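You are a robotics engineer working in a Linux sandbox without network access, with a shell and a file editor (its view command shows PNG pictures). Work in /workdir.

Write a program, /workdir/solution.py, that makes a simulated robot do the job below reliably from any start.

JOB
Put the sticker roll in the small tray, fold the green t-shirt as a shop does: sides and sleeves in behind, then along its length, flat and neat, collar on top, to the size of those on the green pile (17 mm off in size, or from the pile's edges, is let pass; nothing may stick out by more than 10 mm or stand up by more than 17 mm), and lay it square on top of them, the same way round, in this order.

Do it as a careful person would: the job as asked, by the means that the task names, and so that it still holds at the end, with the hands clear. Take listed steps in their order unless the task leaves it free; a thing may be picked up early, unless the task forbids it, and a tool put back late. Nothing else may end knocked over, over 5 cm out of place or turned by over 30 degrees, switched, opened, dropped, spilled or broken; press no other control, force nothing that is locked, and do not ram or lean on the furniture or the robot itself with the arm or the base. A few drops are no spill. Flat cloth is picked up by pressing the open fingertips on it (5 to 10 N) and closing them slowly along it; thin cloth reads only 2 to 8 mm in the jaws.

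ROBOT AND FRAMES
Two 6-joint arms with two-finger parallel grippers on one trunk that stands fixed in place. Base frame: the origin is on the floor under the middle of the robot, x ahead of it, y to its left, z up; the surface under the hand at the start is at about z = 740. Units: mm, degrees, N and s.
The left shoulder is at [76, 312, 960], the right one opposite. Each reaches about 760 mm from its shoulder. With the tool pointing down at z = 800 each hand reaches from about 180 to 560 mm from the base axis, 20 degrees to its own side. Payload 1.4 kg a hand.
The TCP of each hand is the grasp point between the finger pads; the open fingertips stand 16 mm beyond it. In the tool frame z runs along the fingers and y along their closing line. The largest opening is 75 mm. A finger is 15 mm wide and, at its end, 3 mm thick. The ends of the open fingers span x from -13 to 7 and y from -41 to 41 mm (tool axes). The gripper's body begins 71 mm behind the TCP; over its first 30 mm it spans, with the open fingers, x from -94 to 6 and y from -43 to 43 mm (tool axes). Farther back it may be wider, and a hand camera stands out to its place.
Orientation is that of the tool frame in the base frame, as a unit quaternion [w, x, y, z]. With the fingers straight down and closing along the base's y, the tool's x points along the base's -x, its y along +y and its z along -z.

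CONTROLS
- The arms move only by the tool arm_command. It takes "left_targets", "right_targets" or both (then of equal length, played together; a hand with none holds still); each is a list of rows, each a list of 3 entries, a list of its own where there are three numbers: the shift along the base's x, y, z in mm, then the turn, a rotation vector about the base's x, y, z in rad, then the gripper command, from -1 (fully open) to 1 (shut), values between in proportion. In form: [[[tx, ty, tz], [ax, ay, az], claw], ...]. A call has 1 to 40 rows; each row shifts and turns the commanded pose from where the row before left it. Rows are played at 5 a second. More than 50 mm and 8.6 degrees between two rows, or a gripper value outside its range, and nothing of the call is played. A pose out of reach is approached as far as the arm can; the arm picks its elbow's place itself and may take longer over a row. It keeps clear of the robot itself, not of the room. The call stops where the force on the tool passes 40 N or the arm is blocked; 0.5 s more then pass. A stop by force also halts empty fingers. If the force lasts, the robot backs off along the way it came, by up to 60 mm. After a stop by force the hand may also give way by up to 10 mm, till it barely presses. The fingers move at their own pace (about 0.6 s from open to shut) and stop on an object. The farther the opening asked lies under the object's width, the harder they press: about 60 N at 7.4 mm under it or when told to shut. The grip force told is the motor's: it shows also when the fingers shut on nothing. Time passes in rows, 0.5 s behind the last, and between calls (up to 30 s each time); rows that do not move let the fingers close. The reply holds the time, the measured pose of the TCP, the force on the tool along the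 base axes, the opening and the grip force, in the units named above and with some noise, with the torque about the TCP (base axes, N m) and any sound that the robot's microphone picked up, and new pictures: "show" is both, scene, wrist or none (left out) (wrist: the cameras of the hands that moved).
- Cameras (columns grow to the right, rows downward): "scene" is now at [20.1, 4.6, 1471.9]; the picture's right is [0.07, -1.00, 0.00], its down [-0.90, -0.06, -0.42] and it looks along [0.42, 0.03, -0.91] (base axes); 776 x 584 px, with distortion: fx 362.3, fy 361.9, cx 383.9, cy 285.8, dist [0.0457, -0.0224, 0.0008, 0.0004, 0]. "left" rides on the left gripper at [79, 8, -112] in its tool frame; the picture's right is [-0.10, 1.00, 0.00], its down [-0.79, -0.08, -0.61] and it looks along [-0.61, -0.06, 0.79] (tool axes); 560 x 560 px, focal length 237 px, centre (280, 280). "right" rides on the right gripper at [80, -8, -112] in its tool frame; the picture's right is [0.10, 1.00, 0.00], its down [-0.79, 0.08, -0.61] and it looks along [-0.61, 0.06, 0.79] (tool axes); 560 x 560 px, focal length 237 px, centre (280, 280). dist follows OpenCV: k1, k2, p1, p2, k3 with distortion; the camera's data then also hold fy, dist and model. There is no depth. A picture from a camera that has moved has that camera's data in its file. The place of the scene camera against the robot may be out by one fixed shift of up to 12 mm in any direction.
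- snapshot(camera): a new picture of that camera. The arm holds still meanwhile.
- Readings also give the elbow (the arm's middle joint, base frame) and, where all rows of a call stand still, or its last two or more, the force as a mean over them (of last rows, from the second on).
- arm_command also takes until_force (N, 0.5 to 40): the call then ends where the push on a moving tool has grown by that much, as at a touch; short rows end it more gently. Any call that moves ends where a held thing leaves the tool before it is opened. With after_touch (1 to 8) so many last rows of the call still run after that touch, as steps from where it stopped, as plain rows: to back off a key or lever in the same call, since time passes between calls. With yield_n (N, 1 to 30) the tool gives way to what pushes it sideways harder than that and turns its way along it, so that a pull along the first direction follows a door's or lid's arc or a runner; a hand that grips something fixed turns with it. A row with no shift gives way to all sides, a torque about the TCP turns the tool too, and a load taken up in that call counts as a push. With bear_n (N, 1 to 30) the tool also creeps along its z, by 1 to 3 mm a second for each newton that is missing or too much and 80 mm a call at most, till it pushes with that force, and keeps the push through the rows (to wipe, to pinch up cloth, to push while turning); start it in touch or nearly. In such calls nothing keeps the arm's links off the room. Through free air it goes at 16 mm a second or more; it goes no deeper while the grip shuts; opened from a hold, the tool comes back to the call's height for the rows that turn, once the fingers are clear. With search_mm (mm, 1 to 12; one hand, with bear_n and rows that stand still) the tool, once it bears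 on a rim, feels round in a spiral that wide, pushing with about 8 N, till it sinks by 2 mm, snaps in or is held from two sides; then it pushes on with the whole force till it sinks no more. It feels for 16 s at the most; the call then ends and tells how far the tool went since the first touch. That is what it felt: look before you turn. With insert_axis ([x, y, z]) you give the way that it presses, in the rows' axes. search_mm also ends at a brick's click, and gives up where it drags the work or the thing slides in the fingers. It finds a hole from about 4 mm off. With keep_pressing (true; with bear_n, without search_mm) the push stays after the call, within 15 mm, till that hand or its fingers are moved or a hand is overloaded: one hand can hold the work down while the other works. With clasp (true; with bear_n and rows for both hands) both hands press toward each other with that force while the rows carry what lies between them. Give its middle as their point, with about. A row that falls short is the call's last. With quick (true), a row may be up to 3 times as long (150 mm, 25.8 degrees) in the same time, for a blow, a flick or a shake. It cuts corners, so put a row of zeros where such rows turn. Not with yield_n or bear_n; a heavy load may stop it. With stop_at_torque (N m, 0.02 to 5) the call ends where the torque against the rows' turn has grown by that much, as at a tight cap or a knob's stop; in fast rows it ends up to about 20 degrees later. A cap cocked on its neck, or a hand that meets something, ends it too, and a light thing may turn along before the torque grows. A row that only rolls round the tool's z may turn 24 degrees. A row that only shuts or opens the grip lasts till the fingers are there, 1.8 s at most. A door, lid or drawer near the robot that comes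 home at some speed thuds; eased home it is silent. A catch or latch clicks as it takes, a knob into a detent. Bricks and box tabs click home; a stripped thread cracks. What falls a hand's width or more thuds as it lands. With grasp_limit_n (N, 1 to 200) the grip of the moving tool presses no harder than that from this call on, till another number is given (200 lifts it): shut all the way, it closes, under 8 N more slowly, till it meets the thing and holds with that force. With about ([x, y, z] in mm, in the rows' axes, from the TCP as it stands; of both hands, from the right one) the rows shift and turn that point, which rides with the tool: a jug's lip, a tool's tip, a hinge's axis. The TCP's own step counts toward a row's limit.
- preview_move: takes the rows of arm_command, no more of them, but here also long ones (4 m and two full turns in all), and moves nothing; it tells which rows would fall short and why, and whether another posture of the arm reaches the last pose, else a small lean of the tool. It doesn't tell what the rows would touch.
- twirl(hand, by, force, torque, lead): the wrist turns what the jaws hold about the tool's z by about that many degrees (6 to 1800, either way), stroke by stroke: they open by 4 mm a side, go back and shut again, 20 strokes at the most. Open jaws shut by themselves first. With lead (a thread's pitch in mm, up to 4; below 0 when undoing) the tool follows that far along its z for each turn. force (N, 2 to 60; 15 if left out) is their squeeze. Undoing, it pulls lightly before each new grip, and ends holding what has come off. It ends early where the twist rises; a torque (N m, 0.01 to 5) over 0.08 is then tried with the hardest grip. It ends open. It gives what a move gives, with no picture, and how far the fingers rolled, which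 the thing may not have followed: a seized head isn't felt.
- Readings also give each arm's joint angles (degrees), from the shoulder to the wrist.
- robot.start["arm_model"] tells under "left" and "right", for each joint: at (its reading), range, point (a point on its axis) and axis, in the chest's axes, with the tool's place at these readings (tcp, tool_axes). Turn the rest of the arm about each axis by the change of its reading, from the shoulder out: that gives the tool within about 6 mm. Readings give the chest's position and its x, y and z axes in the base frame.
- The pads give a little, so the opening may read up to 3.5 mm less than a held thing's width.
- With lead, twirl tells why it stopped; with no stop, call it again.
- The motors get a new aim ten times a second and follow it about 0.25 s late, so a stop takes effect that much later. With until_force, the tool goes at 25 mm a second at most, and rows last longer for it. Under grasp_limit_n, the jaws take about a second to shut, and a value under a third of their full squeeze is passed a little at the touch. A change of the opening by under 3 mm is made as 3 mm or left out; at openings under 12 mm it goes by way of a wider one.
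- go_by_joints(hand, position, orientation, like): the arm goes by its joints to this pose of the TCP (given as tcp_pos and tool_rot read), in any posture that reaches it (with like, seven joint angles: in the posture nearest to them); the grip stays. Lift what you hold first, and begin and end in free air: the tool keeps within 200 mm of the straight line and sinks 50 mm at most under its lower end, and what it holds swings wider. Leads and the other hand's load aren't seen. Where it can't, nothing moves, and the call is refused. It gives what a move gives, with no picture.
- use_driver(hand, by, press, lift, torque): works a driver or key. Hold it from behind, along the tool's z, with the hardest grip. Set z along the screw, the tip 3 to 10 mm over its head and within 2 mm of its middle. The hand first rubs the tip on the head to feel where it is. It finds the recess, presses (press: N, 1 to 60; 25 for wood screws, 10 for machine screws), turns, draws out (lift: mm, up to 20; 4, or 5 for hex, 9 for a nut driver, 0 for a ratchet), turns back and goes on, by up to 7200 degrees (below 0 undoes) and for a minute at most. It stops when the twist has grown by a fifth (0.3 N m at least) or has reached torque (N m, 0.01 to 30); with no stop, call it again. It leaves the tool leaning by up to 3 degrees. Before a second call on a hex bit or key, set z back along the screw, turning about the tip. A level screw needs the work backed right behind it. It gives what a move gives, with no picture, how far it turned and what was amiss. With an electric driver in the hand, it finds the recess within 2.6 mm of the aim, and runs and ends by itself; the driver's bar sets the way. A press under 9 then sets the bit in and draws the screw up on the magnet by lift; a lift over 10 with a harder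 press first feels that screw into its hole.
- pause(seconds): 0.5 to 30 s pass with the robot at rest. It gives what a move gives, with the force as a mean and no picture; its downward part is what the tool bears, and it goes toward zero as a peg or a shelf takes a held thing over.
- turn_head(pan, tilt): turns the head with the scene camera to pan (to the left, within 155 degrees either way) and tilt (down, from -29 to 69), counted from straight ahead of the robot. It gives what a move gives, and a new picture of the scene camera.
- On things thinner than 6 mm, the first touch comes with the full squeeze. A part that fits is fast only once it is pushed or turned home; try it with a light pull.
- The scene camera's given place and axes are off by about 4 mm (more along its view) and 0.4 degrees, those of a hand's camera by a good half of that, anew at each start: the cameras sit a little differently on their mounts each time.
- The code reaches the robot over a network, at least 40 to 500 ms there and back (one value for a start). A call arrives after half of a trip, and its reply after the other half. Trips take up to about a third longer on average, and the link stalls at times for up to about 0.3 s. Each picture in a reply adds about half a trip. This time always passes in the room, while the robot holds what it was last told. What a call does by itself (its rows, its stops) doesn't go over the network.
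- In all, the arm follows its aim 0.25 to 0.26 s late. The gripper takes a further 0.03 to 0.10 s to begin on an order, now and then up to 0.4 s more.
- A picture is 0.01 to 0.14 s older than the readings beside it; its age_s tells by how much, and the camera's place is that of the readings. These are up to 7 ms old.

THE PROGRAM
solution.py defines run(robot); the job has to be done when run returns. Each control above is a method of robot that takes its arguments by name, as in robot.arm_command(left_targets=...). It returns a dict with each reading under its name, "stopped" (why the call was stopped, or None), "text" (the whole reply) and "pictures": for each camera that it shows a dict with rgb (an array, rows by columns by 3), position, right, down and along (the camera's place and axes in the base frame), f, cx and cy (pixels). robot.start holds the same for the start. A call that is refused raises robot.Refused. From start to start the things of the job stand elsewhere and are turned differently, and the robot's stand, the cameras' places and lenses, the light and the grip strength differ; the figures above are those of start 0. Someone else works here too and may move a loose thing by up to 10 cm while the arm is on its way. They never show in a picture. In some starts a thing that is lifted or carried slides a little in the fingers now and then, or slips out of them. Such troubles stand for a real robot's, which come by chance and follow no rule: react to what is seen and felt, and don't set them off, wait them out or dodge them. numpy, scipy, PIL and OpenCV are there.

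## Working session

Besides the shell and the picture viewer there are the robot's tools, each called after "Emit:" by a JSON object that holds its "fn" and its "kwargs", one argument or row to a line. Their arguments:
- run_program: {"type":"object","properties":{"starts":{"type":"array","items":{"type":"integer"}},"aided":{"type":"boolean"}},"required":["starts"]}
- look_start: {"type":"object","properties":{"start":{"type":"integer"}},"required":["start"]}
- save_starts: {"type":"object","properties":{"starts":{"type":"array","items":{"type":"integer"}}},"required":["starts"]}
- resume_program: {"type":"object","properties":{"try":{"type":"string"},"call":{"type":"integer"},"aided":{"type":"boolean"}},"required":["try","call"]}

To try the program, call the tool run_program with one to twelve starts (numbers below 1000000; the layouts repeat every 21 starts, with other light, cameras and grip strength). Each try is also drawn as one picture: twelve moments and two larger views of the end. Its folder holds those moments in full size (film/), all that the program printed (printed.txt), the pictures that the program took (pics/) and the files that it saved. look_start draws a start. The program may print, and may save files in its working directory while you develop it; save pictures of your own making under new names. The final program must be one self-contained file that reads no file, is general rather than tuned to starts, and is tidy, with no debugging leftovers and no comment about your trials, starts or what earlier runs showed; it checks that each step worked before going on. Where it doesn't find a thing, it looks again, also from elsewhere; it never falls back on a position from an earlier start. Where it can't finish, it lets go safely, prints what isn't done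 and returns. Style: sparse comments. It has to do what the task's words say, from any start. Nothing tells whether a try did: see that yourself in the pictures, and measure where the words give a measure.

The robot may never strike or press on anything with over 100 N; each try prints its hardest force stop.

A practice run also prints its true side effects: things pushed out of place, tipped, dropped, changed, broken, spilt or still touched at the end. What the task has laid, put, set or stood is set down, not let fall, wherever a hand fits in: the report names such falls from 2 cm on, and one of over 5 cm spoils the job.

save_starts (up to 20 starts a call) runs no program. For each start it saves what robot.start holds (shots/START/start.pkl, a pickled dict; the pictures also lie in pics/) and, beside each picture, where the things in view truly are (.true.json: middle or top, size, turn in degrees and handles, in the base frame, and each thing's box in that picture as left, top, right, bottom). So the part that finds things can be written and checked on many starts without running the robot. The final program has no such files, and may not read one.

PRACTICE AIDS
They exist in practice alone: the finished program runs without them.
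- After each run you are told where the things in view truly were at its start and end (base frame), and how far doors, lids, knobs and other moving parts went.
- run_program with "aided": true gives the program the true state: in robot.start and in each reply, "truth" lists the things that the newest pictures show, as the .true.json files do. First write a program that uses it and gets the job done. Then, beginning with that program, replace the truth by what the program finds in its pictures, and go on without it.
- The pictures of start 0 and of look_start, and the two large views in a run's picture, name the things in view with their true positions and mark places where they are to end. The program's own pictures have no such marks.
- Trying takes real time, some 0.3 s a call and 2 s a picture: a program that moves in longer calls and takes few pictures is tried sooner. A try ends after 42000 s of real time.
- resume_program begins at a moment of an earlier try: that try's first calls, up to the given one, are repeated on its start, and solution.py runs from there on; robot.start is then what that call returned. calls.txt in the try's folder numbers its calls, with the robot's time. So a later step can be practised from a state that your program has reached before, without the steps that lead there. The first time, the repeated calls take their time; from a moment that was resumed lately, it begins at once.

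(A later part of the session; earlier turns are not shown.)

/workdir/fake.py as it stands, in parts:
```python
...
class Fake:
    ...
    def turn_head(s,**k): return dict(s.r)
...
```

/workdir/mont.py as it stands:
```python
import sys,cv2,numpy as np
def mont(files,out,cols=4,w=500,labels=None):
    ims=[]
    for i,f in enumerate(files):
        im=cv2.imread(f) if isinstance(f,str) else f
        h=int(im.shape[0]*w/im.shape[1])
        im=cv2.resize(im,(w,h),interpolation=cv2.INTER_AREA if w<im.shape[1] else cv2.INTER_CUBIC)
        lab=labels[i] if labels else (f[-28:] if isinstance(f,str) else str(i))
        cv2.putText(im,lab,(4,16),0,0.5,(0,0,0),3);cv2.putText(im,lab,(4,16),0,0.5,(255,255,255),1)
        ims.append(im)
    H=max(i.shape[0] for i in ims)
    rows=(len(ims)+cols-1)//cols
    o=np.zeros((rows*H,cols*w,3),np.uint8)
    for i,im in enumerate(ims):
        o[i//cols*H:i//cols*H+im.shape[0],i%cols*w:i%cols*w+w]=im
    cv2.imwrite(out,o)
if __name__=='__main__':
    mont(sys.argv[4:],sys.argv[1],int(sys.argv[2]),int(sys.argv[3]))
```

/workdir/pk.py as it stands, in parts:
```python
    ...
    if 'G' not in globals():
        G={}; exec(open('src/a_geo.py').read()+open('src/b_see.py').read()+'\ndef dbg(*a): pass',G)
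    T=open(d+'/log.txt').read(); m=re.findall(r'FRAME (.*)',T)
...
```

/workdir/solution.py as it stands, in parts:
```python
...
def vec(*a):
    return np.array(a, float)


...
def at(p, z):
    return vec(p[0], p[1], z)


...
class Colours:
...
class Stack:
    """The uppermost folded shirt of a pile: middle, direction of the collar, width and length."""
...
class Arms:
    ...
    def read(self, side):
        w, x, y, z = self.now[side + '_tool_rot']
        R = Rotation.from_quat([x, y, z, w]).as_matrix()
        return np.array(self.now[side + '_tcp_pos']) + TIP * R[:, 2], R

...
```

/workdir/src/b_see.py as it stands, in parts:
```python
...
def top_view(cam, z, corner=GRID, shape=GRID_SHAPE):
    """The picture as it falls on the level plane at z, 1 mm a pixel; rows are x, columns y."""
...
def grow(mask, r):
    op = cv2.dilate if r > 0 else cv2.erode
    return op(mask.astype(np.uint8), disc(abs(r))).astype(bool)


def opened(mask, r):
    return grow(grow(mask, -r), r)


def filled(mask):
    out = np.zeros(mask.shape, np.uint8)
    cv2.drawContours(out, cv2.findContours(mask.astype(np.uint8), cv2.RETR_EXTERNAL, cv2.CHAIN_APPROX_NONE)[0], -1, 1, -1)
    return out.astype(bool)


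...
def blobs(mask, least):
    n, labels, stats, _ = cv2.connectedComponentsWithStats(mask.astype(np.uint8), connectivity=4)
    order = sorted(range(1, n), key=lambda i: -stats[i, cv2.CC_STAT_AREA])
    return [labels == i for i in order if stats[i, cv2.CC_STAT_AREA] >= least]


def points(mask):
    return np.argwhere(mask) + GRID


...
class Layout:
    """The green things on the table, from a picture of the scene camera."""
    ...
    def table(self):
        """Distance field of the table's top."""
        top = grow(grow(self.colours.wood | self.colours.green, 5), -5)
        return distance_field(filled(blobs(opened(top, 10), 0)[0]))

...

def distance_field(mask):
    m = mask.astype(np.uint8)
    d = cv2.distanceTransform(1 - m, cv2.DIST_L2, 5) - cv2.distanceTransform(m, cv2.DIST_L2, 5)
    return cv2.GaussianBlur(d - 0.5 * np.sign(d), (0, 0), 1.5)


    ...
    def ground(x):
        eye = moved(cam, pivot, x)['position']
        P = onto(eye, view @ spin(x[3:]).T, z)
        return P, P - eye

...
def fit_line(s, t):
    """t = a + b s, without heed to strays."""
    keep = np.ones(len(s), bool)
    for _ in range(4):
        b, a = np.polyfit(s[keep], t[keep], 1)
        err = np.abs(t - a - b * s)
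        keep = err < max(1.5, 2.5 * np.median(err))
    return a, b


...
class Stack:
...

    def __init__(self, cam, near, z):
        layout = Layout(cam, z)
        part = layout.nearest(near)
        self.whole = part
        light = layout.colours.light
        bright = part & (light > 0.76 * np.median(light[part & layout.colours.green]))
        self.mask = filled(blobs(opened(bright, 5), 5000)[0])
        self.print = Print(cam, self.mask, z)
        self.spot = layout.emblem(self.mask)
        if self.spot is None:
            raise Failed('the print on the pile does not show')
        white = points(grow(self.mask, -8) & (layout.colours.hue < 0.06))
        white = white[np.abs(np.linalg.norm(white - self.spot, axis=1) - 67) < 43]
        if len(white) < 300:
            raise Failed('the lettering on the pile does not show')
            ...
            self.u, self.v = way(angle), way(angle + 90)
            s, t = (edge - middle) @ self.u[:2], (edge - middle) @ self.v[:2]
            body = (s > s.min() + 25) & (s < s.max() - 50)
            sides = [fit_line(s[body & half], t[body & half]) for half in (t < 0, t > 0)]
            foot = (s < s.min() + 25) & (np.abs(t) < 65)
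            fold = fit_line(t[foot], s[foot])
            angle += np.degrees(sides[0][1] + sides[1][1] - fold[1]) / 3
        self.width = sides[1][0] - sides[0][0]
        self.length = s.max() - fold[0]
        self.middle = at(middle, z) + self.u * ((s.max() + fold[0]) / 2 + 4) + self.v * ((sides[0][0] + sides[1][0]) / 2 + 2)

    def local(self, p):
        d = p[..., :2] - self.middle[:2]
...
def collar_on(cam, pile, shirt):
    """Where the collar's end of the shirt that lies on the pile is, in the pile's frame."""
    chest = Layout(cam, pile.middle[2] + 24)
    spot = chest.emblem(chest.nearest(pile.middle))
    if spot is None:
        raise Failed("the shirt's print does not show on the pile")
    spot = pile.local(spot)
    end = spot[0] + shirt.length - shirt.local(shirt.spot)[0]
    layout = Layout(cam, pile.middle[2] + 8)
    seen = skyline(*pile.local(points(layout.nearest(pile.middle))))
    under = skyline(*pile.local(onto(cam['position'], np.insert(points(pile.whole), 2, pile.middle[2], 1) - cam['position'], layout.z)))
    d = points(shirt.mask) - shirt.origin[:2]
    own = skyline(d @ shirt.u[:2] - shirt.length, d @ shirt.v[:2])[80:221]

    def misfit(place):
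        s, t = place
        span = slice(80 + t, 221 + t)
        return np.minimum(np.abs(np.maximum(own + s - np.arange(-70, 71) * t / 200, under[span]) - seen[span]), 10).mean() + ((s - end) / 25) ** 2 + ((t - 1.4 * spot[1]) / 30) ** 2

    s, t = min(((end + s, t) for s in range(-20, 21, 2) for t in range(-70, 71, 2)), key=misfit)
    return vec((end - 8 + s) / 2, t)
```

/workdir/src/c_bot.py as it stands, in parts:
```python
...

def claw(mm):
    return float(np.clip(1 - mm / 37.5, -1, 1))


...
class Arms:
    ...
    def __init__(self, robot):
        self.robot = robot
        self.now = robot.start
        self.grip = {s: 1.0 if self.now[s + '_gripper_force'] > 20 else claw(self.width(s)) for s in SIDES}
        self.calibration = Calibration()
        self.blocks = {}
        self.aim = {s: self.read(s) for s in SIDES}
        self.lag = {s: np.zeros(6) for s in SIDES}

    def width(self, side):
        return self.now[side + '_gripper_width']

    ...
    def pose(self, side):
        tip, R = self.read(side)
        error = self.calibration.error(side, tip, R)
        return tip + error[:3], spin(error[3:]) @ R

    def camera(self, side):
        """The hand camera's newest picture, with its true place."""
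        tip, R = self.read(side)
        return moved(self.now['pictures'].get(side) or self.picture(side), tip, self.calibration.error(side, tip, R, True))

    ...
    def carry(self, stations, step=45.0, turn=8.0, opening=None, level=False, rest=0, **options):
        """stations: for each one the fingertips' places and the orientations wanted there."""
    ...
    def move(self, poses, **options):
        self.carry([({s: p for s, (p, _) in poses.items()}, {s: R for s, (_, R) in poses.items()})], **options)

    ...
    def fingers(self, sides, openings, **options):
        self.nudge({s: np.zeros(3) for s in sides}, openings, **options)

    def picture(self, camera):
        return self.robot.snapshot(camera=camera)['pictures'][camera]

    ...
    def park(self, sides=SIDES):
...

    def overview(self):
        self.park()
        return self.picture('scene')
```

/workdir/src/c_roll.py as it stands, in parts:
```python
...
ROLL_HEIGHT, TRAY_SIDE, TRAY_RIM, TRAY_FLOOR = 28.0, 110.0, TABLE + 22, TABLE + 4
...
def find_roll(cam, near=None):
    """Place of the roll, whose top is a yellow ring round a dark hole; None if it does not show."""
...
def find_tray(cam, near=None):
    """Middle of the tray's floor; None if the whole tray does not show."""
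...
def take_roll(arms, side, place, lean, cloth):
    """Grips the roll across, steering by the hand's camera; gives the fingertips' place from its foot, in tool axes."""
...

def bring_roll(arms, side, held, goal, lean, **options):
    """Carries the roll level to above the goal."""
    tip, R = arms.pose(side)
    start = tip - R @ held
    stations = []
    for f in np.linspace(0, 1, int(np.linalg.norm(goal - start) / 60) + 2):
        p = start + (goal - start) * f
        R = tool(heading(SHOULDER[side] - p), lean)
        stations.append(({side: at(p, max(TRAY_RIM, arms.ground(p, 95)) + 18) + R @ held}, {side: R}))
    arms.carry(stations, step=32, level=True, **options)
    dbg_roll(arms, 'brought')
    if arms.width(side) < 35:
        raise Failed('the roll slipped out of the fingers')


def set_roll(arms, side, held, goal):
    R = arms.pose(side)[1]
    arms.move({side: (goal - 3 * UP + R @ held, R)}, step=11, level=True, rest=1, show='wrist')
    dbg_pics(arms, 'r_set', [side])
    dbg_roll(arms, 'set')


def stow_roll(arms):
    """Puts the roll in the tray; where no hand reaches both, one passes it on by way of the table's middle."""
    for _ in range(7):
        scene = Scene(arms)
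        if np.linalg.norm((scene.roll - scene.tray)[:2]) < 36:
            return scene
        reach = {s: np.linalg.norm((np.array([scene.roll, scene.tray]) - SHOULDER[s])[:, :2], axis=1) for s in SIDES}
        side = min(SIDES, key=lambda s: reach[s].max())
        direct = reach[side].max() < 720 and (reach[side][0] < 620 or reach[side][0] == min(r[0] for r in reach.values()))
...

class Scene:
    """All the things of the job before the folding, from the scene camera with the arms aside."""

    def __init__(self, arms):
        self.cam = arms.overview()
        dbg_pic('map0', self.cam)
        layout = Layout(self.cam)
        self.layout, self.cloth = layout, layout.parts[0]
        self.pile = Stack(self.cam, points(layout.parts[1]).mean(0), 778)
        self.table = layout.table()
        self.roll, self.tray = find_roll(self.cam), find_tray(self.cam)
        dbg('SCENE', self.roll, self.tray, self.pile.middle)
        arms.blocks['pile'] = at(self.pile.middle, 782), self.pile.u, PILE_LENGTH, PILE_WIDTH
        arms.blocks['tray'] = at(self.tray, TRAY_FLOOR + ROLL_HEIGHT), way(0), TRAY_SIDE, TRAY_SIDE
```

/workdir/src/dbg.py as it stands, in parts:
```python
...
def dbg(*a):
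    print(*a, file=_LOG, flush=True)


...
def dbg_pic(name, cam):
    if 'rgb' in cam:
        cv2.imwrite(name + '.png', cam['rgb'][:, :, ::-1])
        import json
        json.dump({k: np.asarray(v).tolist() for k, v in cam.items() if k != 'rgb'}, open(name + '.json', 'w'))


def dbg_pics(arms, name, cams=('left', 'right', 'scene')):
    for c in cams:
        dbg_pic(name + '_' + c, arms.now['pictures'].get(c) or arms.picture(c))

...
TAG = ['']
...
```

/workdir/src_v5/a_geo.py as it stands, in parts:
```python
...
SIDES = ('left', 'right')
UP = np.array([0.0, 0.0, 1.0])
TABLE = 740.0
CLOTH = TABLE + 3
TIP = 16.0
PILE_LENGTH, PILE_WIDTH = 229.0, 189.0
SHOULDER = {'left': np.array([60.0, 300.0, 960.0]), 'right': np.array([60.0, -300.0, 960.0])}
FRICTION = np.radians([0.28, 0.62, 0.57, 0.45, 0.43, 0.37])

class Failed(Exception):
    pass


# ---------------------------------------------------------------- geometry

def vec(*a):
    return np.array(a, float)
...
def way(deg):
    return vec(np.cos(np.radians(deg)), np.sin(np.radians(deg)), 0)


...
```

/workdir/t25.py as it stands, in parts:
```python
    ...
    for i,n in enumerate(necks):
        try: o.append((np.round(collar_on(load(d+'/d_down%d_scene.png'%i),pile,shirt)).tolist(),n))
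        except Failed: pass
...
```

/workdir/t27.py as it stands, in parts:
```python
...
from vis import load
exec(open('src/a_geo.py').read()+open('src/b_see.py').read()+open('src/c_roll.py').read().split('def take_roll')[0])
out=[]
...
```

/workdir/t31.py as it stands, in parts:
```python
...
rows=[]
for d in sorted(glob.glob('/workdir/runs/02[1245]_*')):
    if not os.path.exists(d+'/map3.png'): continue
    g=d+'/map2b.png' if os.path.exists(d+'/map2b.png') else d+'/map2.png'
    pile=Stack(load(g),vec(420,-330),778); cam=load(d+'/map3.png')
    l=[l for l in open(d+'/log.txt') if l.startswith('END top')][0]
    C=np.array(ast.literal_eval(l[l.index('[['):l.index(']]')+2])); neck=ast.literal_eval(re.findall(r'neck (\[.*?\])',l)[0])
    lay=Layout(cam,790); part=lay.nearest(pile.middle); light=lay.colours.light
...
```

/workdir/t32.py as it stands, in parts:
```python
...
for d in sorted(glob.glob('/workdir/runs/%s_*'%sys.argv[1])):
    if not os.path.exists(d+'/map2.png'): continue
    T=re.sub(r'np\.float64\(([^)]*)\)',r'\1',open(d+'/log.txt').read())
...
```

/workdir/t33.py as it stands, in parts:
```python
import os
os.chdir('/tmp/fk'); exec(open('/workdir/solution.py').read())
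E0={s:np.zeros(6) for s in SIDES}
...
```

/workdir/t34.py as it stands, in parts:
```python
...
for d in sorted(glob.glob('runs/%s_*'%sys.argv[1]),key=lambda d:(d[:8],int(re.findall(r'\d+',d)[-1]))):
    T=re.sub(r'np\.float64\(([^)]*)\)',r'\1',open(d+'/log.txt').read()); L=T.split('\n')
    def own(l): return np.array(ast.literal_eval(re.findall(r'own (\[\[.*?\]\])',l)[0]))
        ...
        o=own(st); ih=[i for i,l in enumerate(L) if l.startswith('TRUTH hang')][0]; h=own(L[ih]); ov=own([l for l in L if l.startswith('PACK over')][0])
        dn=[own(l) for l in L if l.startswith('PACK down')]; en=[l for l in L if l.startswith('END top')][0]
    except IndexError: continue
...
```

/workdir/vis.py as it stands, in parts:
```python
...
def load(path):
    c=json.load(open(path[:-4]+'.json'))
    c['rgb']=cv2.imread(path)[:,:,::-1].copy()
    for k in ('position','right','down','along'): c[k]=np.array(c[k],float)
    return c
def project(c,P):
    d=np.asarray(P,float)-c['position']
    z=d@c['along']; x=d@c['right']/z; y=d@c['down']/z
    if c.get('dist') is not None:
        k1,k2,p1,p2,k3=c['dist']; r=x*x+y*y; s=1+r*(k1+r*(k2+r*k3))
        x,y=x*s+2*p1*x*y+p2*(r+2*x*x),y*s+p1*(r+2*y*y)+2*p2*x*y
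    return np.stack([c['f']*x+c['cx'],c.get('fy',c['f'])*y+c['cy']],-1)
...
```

View /workdir/runs/025_start8/film.png

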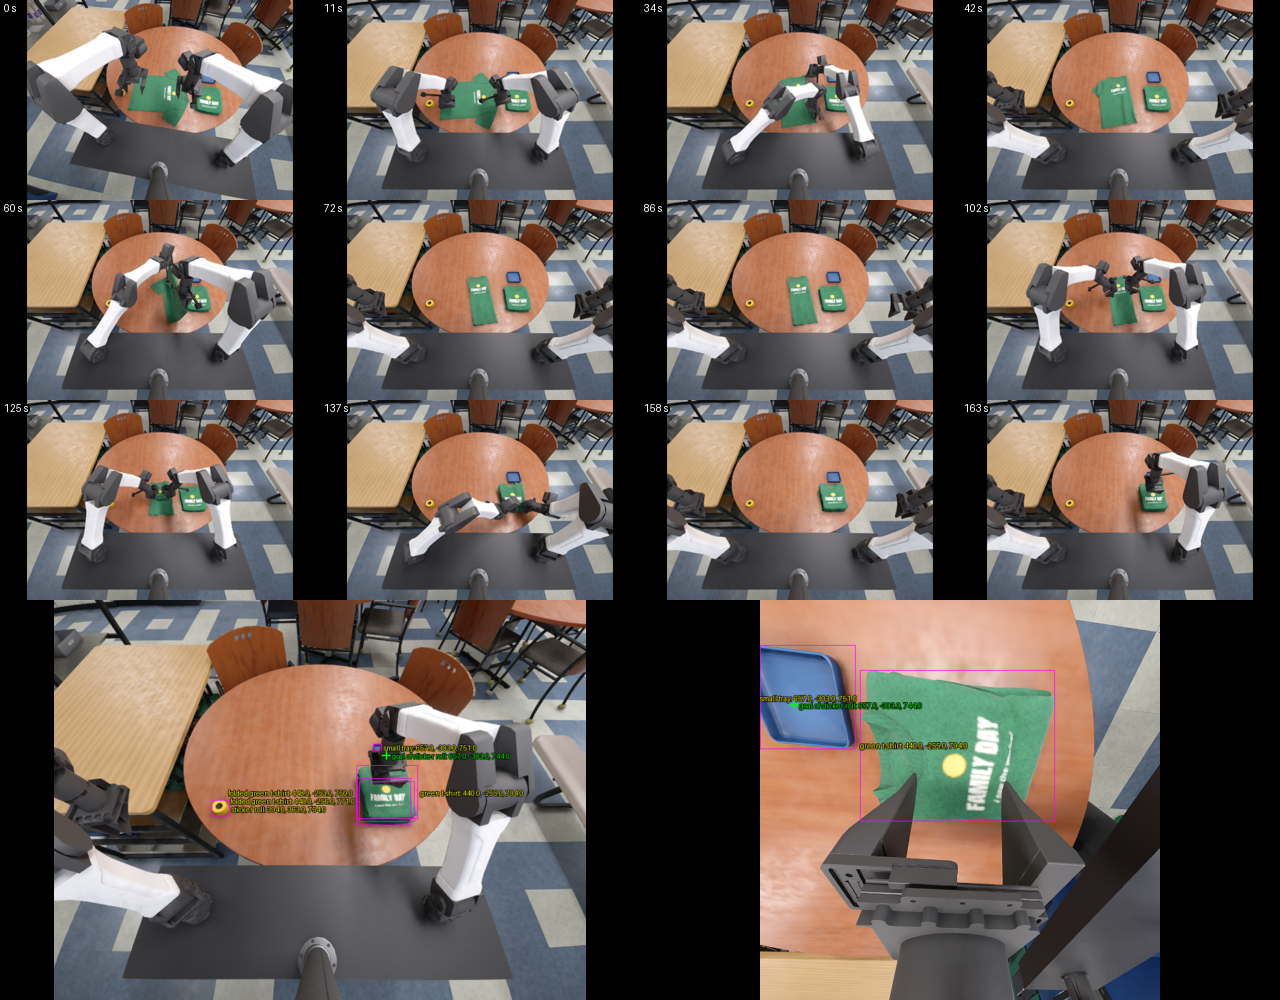

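```bash
cd /workdir && cat > t35.py <<'EOF'
import glob,os,re,ast,pickle,sys
from vis import load
os.makedirs('/tmp/fk',exist_ok=True); os.chdir('/tmp/fk'); exec(open('/workdir/solution.py').read())
D=[]
for d in sorted(glob.glob('/workdir/runs/02[1245]_*')):
    if not os.path.exists(d+'/map3.png'): continue
    g=d+'/map2b.png' if os.path.exists(d+'/map2b.png') else d+'/map2.png'
    pile=Stack(load(g),vec(420,-330),778)
    L=[l for l in open(d+'/log.txt') if l.startswith('PACK down')]
    for i,l in enumerate(L):
        f=d+'/d_down%d_scene.png'%i
        if not os.path.exists(f): continue
        C=np.array(ast.literal_eval(l[l.index('[['):l.index(']]')+2])); neck=ast.literal_eval(re.findall(r'neck (\[.*?\])',l)[0])
        D.append((f,pile.middle,pile.u,pile.v,C,neck))
pickle.dump(D,open('/workdir/downs.pkl','wb')); print(len(D))
EOF
python3 t35.py
cat > t36.py <<'EOF'
import glob,os,re,ast,pickle,sys
from vis import load
from mont import mont
os.chdir('/tmp/fk'); exec(open('/workdir/solution.py').read())
D=pickle.load(open('/workdir/downs.pkl','rb'))
def shoulders(cam,mid,u,v):
    s,t=np.mgrid[20:100,-150:151]
    uv=project(cam,at(mid,797)+s[...,None]*u+t[...,None]*v)
    rgb=cv2.remap(cam['rgb'],uv[...,0],uv[...,1],cv2.INTER_CUBIC)
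    c=Colours(rgb,1.0)
    light=c.light/np.median(c.light[c.green])
    edge=(np.median(c.hue[c.green])+np.median(c.hue[c.wood]))/2
    cloth=c.hue>edge
    R=[];L=[]
    for i in range(25,60):
        R.append(-50-np.argmin(cloth[i,100::-1]))
        L.append(50+np.argmin((cloth&(light>0.8))[i,200:]))
    return np.percentile(R,10),np.percentile(L,60),rgb,R,L
rows=[];ims=[];lab=[]
for f,mid,u,v,C,neck in D:
    R,L,rgb,Rs,Ls=shoulders(load(f),mid,u,v)
    rows.append([R-C[2,1],L-C[3,1]]); print(f[14:26],round(R),round(L),C[2:,1],np.round(rows[-1]))
    im=rgb[:,:,::-1].copy()
    for i,(a,b) in enumerate(zip(Rs,Ls)): im[25+i,150+a]=im[25+i,150+b]=(0,0,255)
    for c in C[2:]: cv2.drawMarker(im,(150+int(c[1]),min(78,int(c[0])-20)),(255,255,255),0,5)
    ims.append(im[::-1,::-1].copy());lab.append('')
print(np.median(rows,0),np.std(rows,0))
mont(ims[-40:],'/workdir/pics/m4.png',4,400,lab[-40:])
EOF
python3 t36.py | tail -45
```

```text
69
022_start0/d -100 102 [-104  110] [ 4. -8.]
022_start1/d -109 81 [-124   70] [15. 11.]
022_start1/d -101 99 [-114   92] [13.  7.]
022_start13/ -116 104 [-127  105] [11. -1.]
022_start13/ -114 100 [-124  101] [10. -1.]
022_start17/ -106 100 [-97 111] [ -9. -11.]
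022_start2/d -108 91 [-109   93] [ 1. -2.]
022_start4/d -132 79 [-118   84] [-14.  -5.]
022_start4/d -123 96 [-115   95] [-8.  1.]
022_start4/d -108 104 [-106  107] [-2. -3.]
022_start5/d -109 86 [-97 102] [-12. -16.]
022_start6/d -111 93 [-110  107] [ -1. -14.]
022_start7/d -109 80 [-106  112] [ -3. -32.]
022_start8/d -103 99 [-102  110] [ -1. -11.]
022_start9/d -105 96 [-121   94] [16.  2.]
024_start1/d -98 87 [-107   85] [9. 2.]
024_start1/d -106 84 [-116   79] [10.  5.]
024_start15/ -86 74 [-77  81] [-9. -7.]
024_start15/ -98 68 [-89  71] [-9. -3.]
024_start16/ -115 56 [-129   40] [14. 16.]
024_start16/ -99 77 [-111   67] [12. 10.]
024_start18/ -112 50 [-116   96] [  4. -46.]
024_start18/ -95 72 [-92 121] [ -3. -49.]
024_start7/d -84 70 [-70 104] [-14. -34.]
024_start7/d -81 74 [-72 111] [ -9. -37.]
024_start9/d -84 88 [-98  81] [14.  7.]
024_start9/d -88 96 [-104   84] [16. 12.]
025_start0/d -116 77 [-127   71] [11.  6.]
025_start0/d -108 93 [-117   94] [ 9. -1.]
025_start10/ -103 101 [-108   99] [5. 2.]
025_start13/ -103 88 [-108   88] [5. 0.]
025_start14/ -100 88 [-94  96] [-6. -8.]
025_start15/ -90 67 [-78  67] [-12.   0.]
025_start16/ -106 67 [-120   61] [14.  6.]
025_start16/ -97 92 [-108   95] [11. -3.]
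025_start17/ -98 88 [-91  93] [-7. -5.]
025_start18/ -113 83 [-106   91] [-7. -8.]
025_start18/ -109 97 [-104   99] [-5. -2.]
025_start3/d -112 120 [-117  116] [5. 4.]
025_start4/d -100 88 [-110   86] [10.  2.]
025_start7/d -110 66 [-112   67] [ 2. -1.]
025_start7/d -99 90 [-101   95] [ 2. -5.]
025_start8/d -93 91 [-86  97] [-7. -6.]
025_start8/d -99 86 [-94  90] [-5. -4.]
[ 1. -2.] [12.04434012 12.94263238]
```

View /workdir/pics/m4.png

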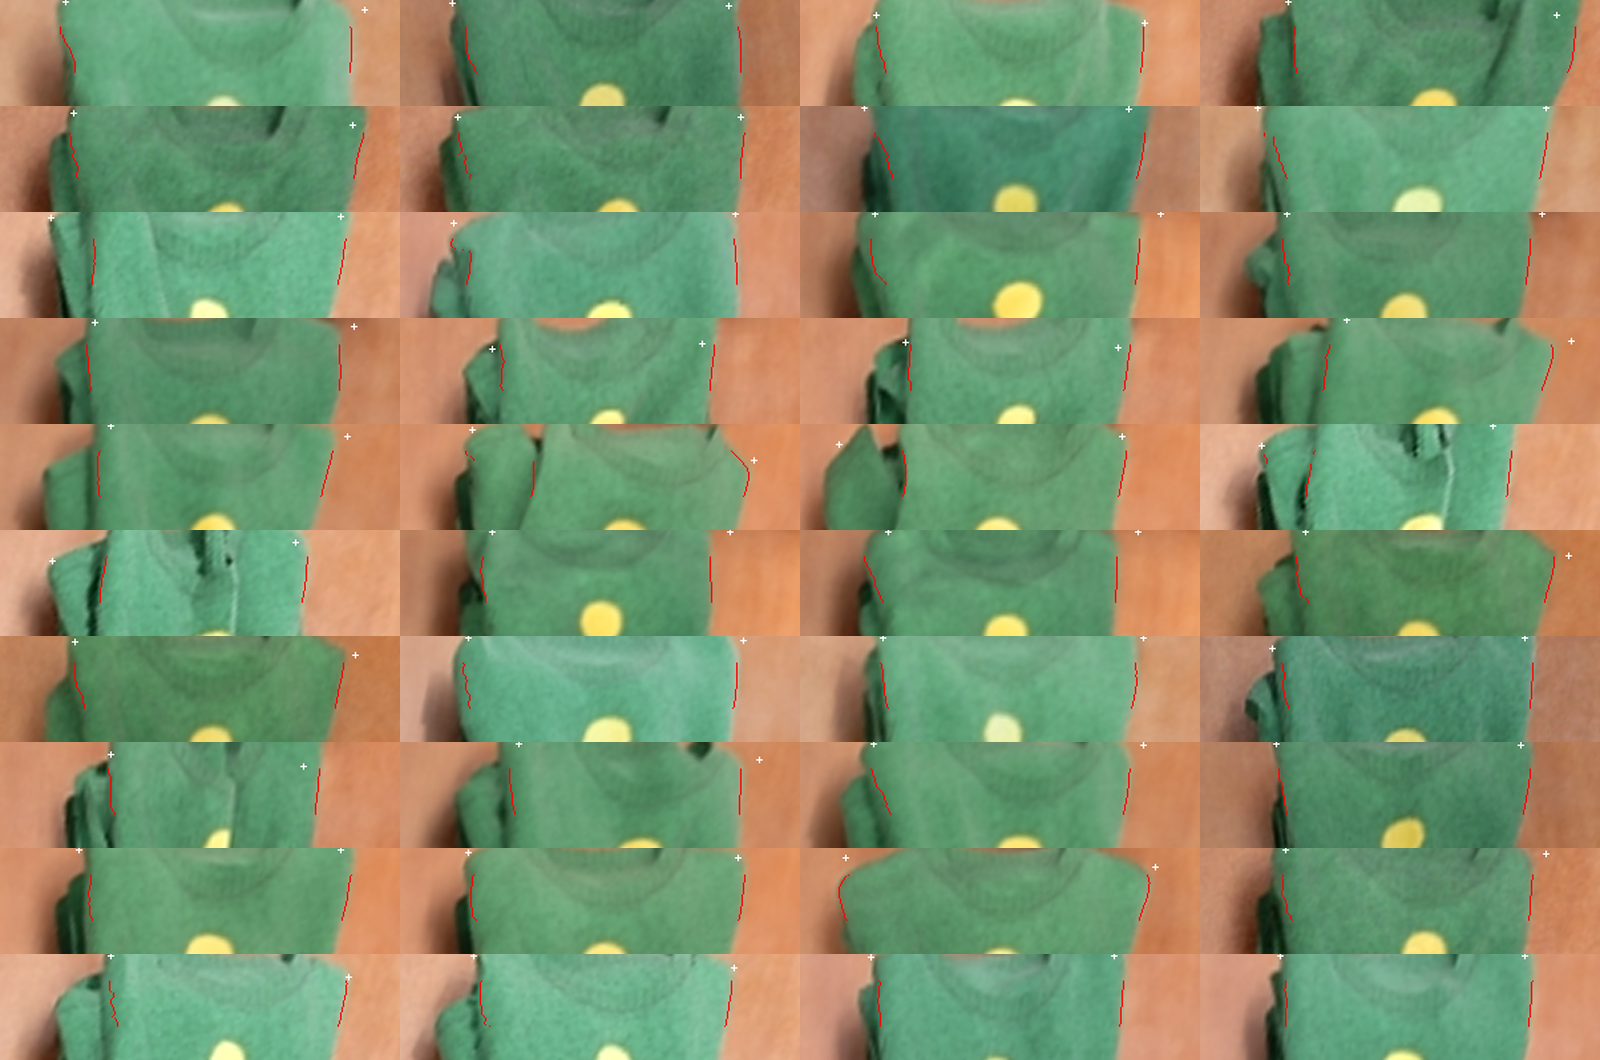

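```bash
cd /workdir && cat > t37.py <<'EOF'
import glob,os,re,ast,pickle,sys
from vis import load
os.chdir('/tmp/fk'); exec(open('/workdir/solution.py').read())
src=open('/workdir/t36.py').read(); exec(src[src.index('D=pickle'):src.index('rows=[]')])
last={os.path.dirname(d[0]):d for d in D}
rows=[]
for d,(f,mid,u,v,C,neck) in last.items():
    if '/021' in d: continue
    l=[l for l in open(d+'/log.txt') if l.startswith('END top')][0]
    C=np.array(ast.literal_eval(l[l.index('[['):l.index(']]')+2]))
    R,L=shoulders(load(f),mid,u,v)[:2]; R2,L2=shoulders(load(d+'/map3.png'),mid,u,v)[:2]
    rows.append([R,L,R2,L2,C[2,1],C[3,1]]); print(d[14:],np.round(rows[-1]).astype(int))
A=np.array(rows); A=A[np.abs(A[:,3]-A[:,5])<20]
for i,j in ((0,4),(1,5),(2,4),(3,5)):
    p=np.polyfit(A[:,i],A[:,j],1); print(i,p.round(2),np.mean(A[:,i]).round(1),np.mean(A[:,j]-A[:,i]).round(1),np.std(A[:,j]-np.polyval(p,A[:,i])).round(1))
for a in (0,2):
    e=(A[:,4]+A[:,5]-A[:,a]-A[:,a+1])/2; w=A[:,5]-A[:,4]-A[:,a+1]+A[:,a]; print('centre',e.mean().round(1),e.std().round(1),'width',w.mean().round(1),w.std().round(1))
EOF
python3 t37.py | tail -26
```

```text
022_start8 [-103   99 -102  106  -99  113]
022_start9 [-105   96 -107  104 -113  104]
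024_start1 [-106   84 -104   87 -105   89]
024_start15 [-98  68 -96  72 -88  72]
024_start16 [ -99   77 -101   76 -108   74]
024_start18 [-95  72 -92  75 -95 116]
024_start7 [-81  74 -74  82 -69 110]
024_start9 [-88  96 -90 100 -94  95]
025_start0 [-108   93 -108   99 -109  103]
025_start10 [-103  101 -103  104 -107  102]
025_start13 [-103   88 -105   87 -101   96]
025_start14 [-100   88  -99   89  -96   94]
025_start15 [-90  67 -90  72 -78  71]
025_start16 [ -97   92  -99   93 -101  101]
025_start17 [-98  88 -97  93 -88  97]
025_start18 [-109   97 -108   98 -107   98]
025_start3 [-112  120 -112  121 -115  118]
025_start4 [-100   88 -103   86 -109   86]
025_start7 [ -99   90 -100   89 -105   92]
025_start8 [-99  86 -99  88 -92  94]
0 [1.07 7.85] -102.8 0.9 6.2
1 [ 1.07 -0.28] 92.1 5.9 5.0
2 [ 1.14 15.36] -103.0 1.1 5.6
3 [1.   2.06] 96.0 2.0 3.7
centre 3.4 4.9 width 4.9 5.7
centre 1.6 3.9 width 0.9 5.6
```

```bash
cd /workdir && cp -r src src_v6 && python3 - <<'EOF'
import re
def sub(path, pairs):
    s=open(path).read()
    for a,b in pairs:
        assert s.count(a)==1,(path,a,s.count(a))
        s=s.replace(a,b)
    open(path,'w').write(s)

sub('src/a_geo.py',[
("PILE_LENGTH, PILE_WIDTH = 229.0, 189.0\n","PILE_LENGTH, PILE_WIDTH, PILE_TOP = 229.0, 189.0, TABLE + 42\n"),
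('''class Failed(Exception):
    pass
''','''class Failed(Exception):
    pass


class Missed(Failed):
    """A step was broken off before it had changed anything, and can be begun anew."""
''')])

sub('src/b_see.py',[
('''def points(mask):''','''def largest(mask, least, name):
    found = blobs(mask, least)
    if not found:
        raise Failed(f'{name} does not show')
    return filled(found[0])


def points(mask):'''),
("        return distance_field(filled(blobs(opened(top, 10), 0)[0]))","        return distance_field(largest(opened(top, 10), 100000, 'the table'))"),
("        self.mask = filled(blobs(opened(bright, 5), 5000)[0])","        self.mask = largest(opened(bright, 5), 5000, 'the top of the pile')"),
('''    keep = np.ones(len(s), bool)
''','''    if len(s) < 20:
        raise Failed('an edge of the cloth does not show')
    keep = np.ones(len(s), bool)
'''),
('''def distance_field(mask):''','''def vacated(cam, mask, z):
    """Whether bare table shows where this cloth was lying."""
    return (opened(Colours(top_view(cam, z)).wood, 2) & grow(mask, -8)).sum() > 1500


def distance_field(mask):'''),
('''    def __init__(self, cam, near, z):
        layout = Layout(cam, z)''','''    def __init__(self, cam, near, z=PILE_TOP - 4):
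        layout = Layout(cam, z)'''),
('''        self.length = s.max() - fold[0]
''','''        self.length = s.max() - fold[0]
        if abs(self.width - PILE_WIDTH) > 50 or abs(self.length - PILE_LENGTH) > 50:
            raise Failed('the outline of the pile does not show')
'''),
('''    """Where the collar's end of the shirt that lies on the pile is, in the pile's frame."""''','''    """How far from the pile's middle the collar of the shirt on it ends."""'''),
('''    return vec((end - 8 + s) / 2, t)''','''    return (end - 8 + s) / 2


def shoulders_on(cam, pile):
    """Right and left edge of the uppermost layer near the collar, in the pile's frame."""
    s, t = np.mgrid[20:100, -150:151]
    uv = project(cam, at(pile.middle, PILE_TOP + 15) + s[..., None] * pile.u + t[..., None] * pile.v)
    colours = Colours(cv2.remap(np.ascontiguousarray(cam['rgb']), uv[..., 0], uv[..., 1], cv2.INTER_CUBIC), 1.0)
    cloth = colours.cloth()[25:60]
    if cloth.mean() < 0.3:
        raise Failed('the shirt does not show on the pile')
    # The camera sees the left edge from its side, where it lies in shade.
    lit = cloth & (colours.light[25:60] > 0.8 * np.median(colours.light[colours.green]))
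    return np.percentile(-49 - np.argmin(cloth[:, 100::-1], 1), 10), np.percentile(55 + np.argmin(lit[:, 200:], 1), 60)''')])

sub('src/c_bot.py',[
('''    def overview(self):
        self.park()
        return self.picture('scene')''','''    def look(self, find):
        """What `find` makes of a picture of the scene camera with the arms aside, from other directions too if need be."""
        self.park()
        for pan, tilt in GAZES:
            if (pan, tilt) != self.gaze:
                self.now, self.gaze = self.robot.turn_head(pan=pan, tilt=tilt), (pan, tilt)
            try:
                cam = self.picture('scene')
                dbg_pic('map' + TAG[0], cam)
                return find(cam)
            except Failed as e:
                dbg('LOOK failed', e)
                trouble = e
        raise trouble

    def set_down(self):
        """Lowers what the hands hold, lets it go and takes them away."""
        holding = {s: self.pose(s) for s in SIDES if self.grip[s] > 0.9 and self.width(s) > 1}
        try:
            if holding:
                drop = max(0, min(tip[2] - self.ground(tip, 30) - 25 for tip, _ in holding.values()))
                self.move({s: (tip - drop * UP, R) for s, (tip, R) in holding.items()}, step=15)
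        except (Failed, self.robot.Refused) as e:
            print(f'Could not lower the hands all the way: {e}.')
        self.fingers(SIDES, [70], grasp_limit_n=200)
        self.park()'''),
("        self.blocks = {}\n","        self.blocks = {}\n        self.gaze = None\n"),
("def claw(mm):","GAZES = (0, 60), (0, 60), (-15, 62), (15, 62), (0, 50), (0, 68)\n\n\ndef claw(mm):"),
])

s=open('src/c_roll.py').read()
i=s.index('def stow_roll')
s=s[:i]+'''class Scene:
    """All the things of the job before the folding."""

    def __init__(self, cam):
        layout = Layout(cam)
        if len(layout.parts) < 2:
            raise Failed('the shirt and the pile do not both show')
        self.cloth = layout.parts[0]
        self.pile = Stack(cam, points(layout.parts[1]).mean(0))
        self.roll, self.tray = find_roll(cam), find_tray(cam)
        dbg('SCENE', self.roll, self.tray, self.pile.middle)
        if self.roll is None or self.tray is None:
            raise Failed('the roll and the tray do not both show')


def in_tray(roll, tray):
    return roll is not None and tray is not None and np.linalg.norm((roll - tray)[:2]) < 36


def keep_off(arms, pile, tray=None):
    arms.blocks['pile'] = at(pile.middle, pile.middle[2] + 4), pile.u, PILE_LENGTH, PILE_WIDTH
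    if tray is not None:
        arms.blocks['tray'] = tray + ROLL_HEIGHT * UP, way(0), TRAY_SIDE, TRAY_SIDE


def stow_roll(arms):
    """Puts the roll in the tray; where no hand reaches both, one passes it on by way of the table's middle."""
    for _ in range(8):
        scene = arms.look(Scene)
        keep_off(arms, scene.pile, scene.tray)
        if in_tray(scene.roll, scene.tray):
            return scene
        reach = {s: np.linalg.norm((np.array([scene.roll, scene.tray]) - SHOULDER[s])[:, :2], axis=1) for s in SIDES}
        side = min(SIDES, key=lambda s: reach[s].max())
        direct = reach[side].max() < 720 and (reach[side][0] < 620 or reach[side][0] == min(r[0] for r in reach.values()))
        if direct:
            goal = scene.tray
        else:
            side = min(SIDES, key=lambda s: reach[s][0])
            goal = at(min(points(grow(scene.cloth, -50))[::7], key=lambda p: np.hypot(p[0] - 440, p[1] - 40)), CLOTH)
        lean = float(np.interp(max(reach[side][0], np.linalg.norm((goal - SHOULDER[side])[:2])), (460, 600, 720), (0, 28, 50)))
        try:
            held = take_roll(arms, side, scene.roll, lean, scene.cloth)
            bring_roll(arms, side, held, goal, lean)
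            if direct:
                dbg_pics(arms, 'r_tray', [side])
                seen = find_tray(arms.camera(side), goal)
                dbg('TRAY', goal.round(), seen if seen is None else seen.round())
                if seen is not None and np.linalg.norm(seen - goal) > 25:
                    goal = seen
                    bring_roll(arms, side, held, goal, lean)
            set_roll(arms, side, held, goal)
        except Failed as e:
            print(f'Trying again: {e}.')
        arms.fingers([side], [70], grasp_limit_n=200)
        tip, R = arms.pose(side)
        arms.move({side: (tip + 70 * UP, R)}, step=25)
    raise Failed('the roll could not be brought into the tray')
'''
s=s.replace("def bring_roll(arms, side, held, goal, lean, **options):","def bring_roll(arms, side, held, goal, lean):").replace("arms.carry(stations, step=32, level=True, **options)","arms.carry(stations, step=32, level=True, rest=1)")
open('src/c_roll.py','w').write(s)
EOF
./sm.sh 024 "TRAY|  tray" 120 | head -70
```

```text
== 0
  tray [109. 116.] 11782 1
  tray [109. 116.] 11802 1
TRAY [ 618. -276.  744.] None
  tray [116. 121.] 10006 0.89
TRAY [ 618. -276.  744.] [ 616. -279.  744.]
== 1
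  tray [112. 118.] 12956 1
  tray [112. 117.] 12957 1
TRAY [ 632. -369.  744.] None
  tray [120. 114.] 10621 1
TRAY [ 632. -369.  744.] [ 635. -374.  744.]
  tray [ 84. 133.] 8535 0.41
  tray [112. 117.] 8402 0.83
== 2
  tray [117. 115.] 13053 1
  tray [117. 115.] 13054 1
TRAY [ 648. -319.  744.] None
  tray [121. 119.] 11494 1
TRAY [ 648. -319.  744.] [ 641. -329.  744.]
  tray [115. 115.] 8048 0.82
== 3
  tray [109. 119.] 12646 1
  tray [109. 119.] 12653 1
TRAY [ 618. -307.  744.] None
  tray [113. 119.] 9535 0.79
TRAY [ 618. -307.  744.] [ 624. -301.  744.]
  tray [108. 119.] 7923 0.81
== 7
  tray [229. 432.] 42288 0.11
  tray [101. 303.] 20159 0
  tray [119. 112.] 12882 1
  tray [229. 432.] 42708 0.11
  tray [101. 303.] 20193 0
  tray [119. 112.] 12875 1
TRAY [ 645. -196.  744.] None
  tray [123. 113.] 10442 0.85
TRAY [ 645. -196.  744.] [ 646. -205.  744.]
  tray [229. 432.] 42332 0.11
  tray [104. 303.] 22233 0
  tray [118. 111.] 8662 0.76
== 9
  tray [117. 111.] 12528 1
  tray [117. 112.] 12529 1
TRAY [ 631. -416.  744.] None
  tray [122. 114.] 9922 0.78
TRAY [ 631. -416.  744.] [ 637. -420.  744.]
  tray [116. 111.] 7850 0.81
== 11
  tray [115. 121.] 13532 1
  tray [115. 121.] 13521 1
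TRAY [ 649. -412.  744.] None
  tray [118. 126.] 11667 0.86
TRAY [ 649. -412.  744.] [ 649. -422.  744.]
  tray [115. 120.] 9022 0.75
== 14
  tray [122. 358.] 22549 0
  tray [119. 125.] 14159 1
  tray [121. 273.] 20704 0
  tray [119. 124.] 14168 1
  tray [122. 361.] 22328 0
  tray [119. 125.] 14168 1
  tray [121. 130.] 9495 0.73
TRAY [ 658. -527.  744.] [ 638. -538.  744.]
  tray [123. 138.] 14584 0.88
TRAY [ 658. -527.  744.] [ 656. -535.  744.]
  tray [122. 360.] 22255 0
  tray [119. 123.] 9546 0.75
== 15
  tray [113. 121.] 13223 1
```

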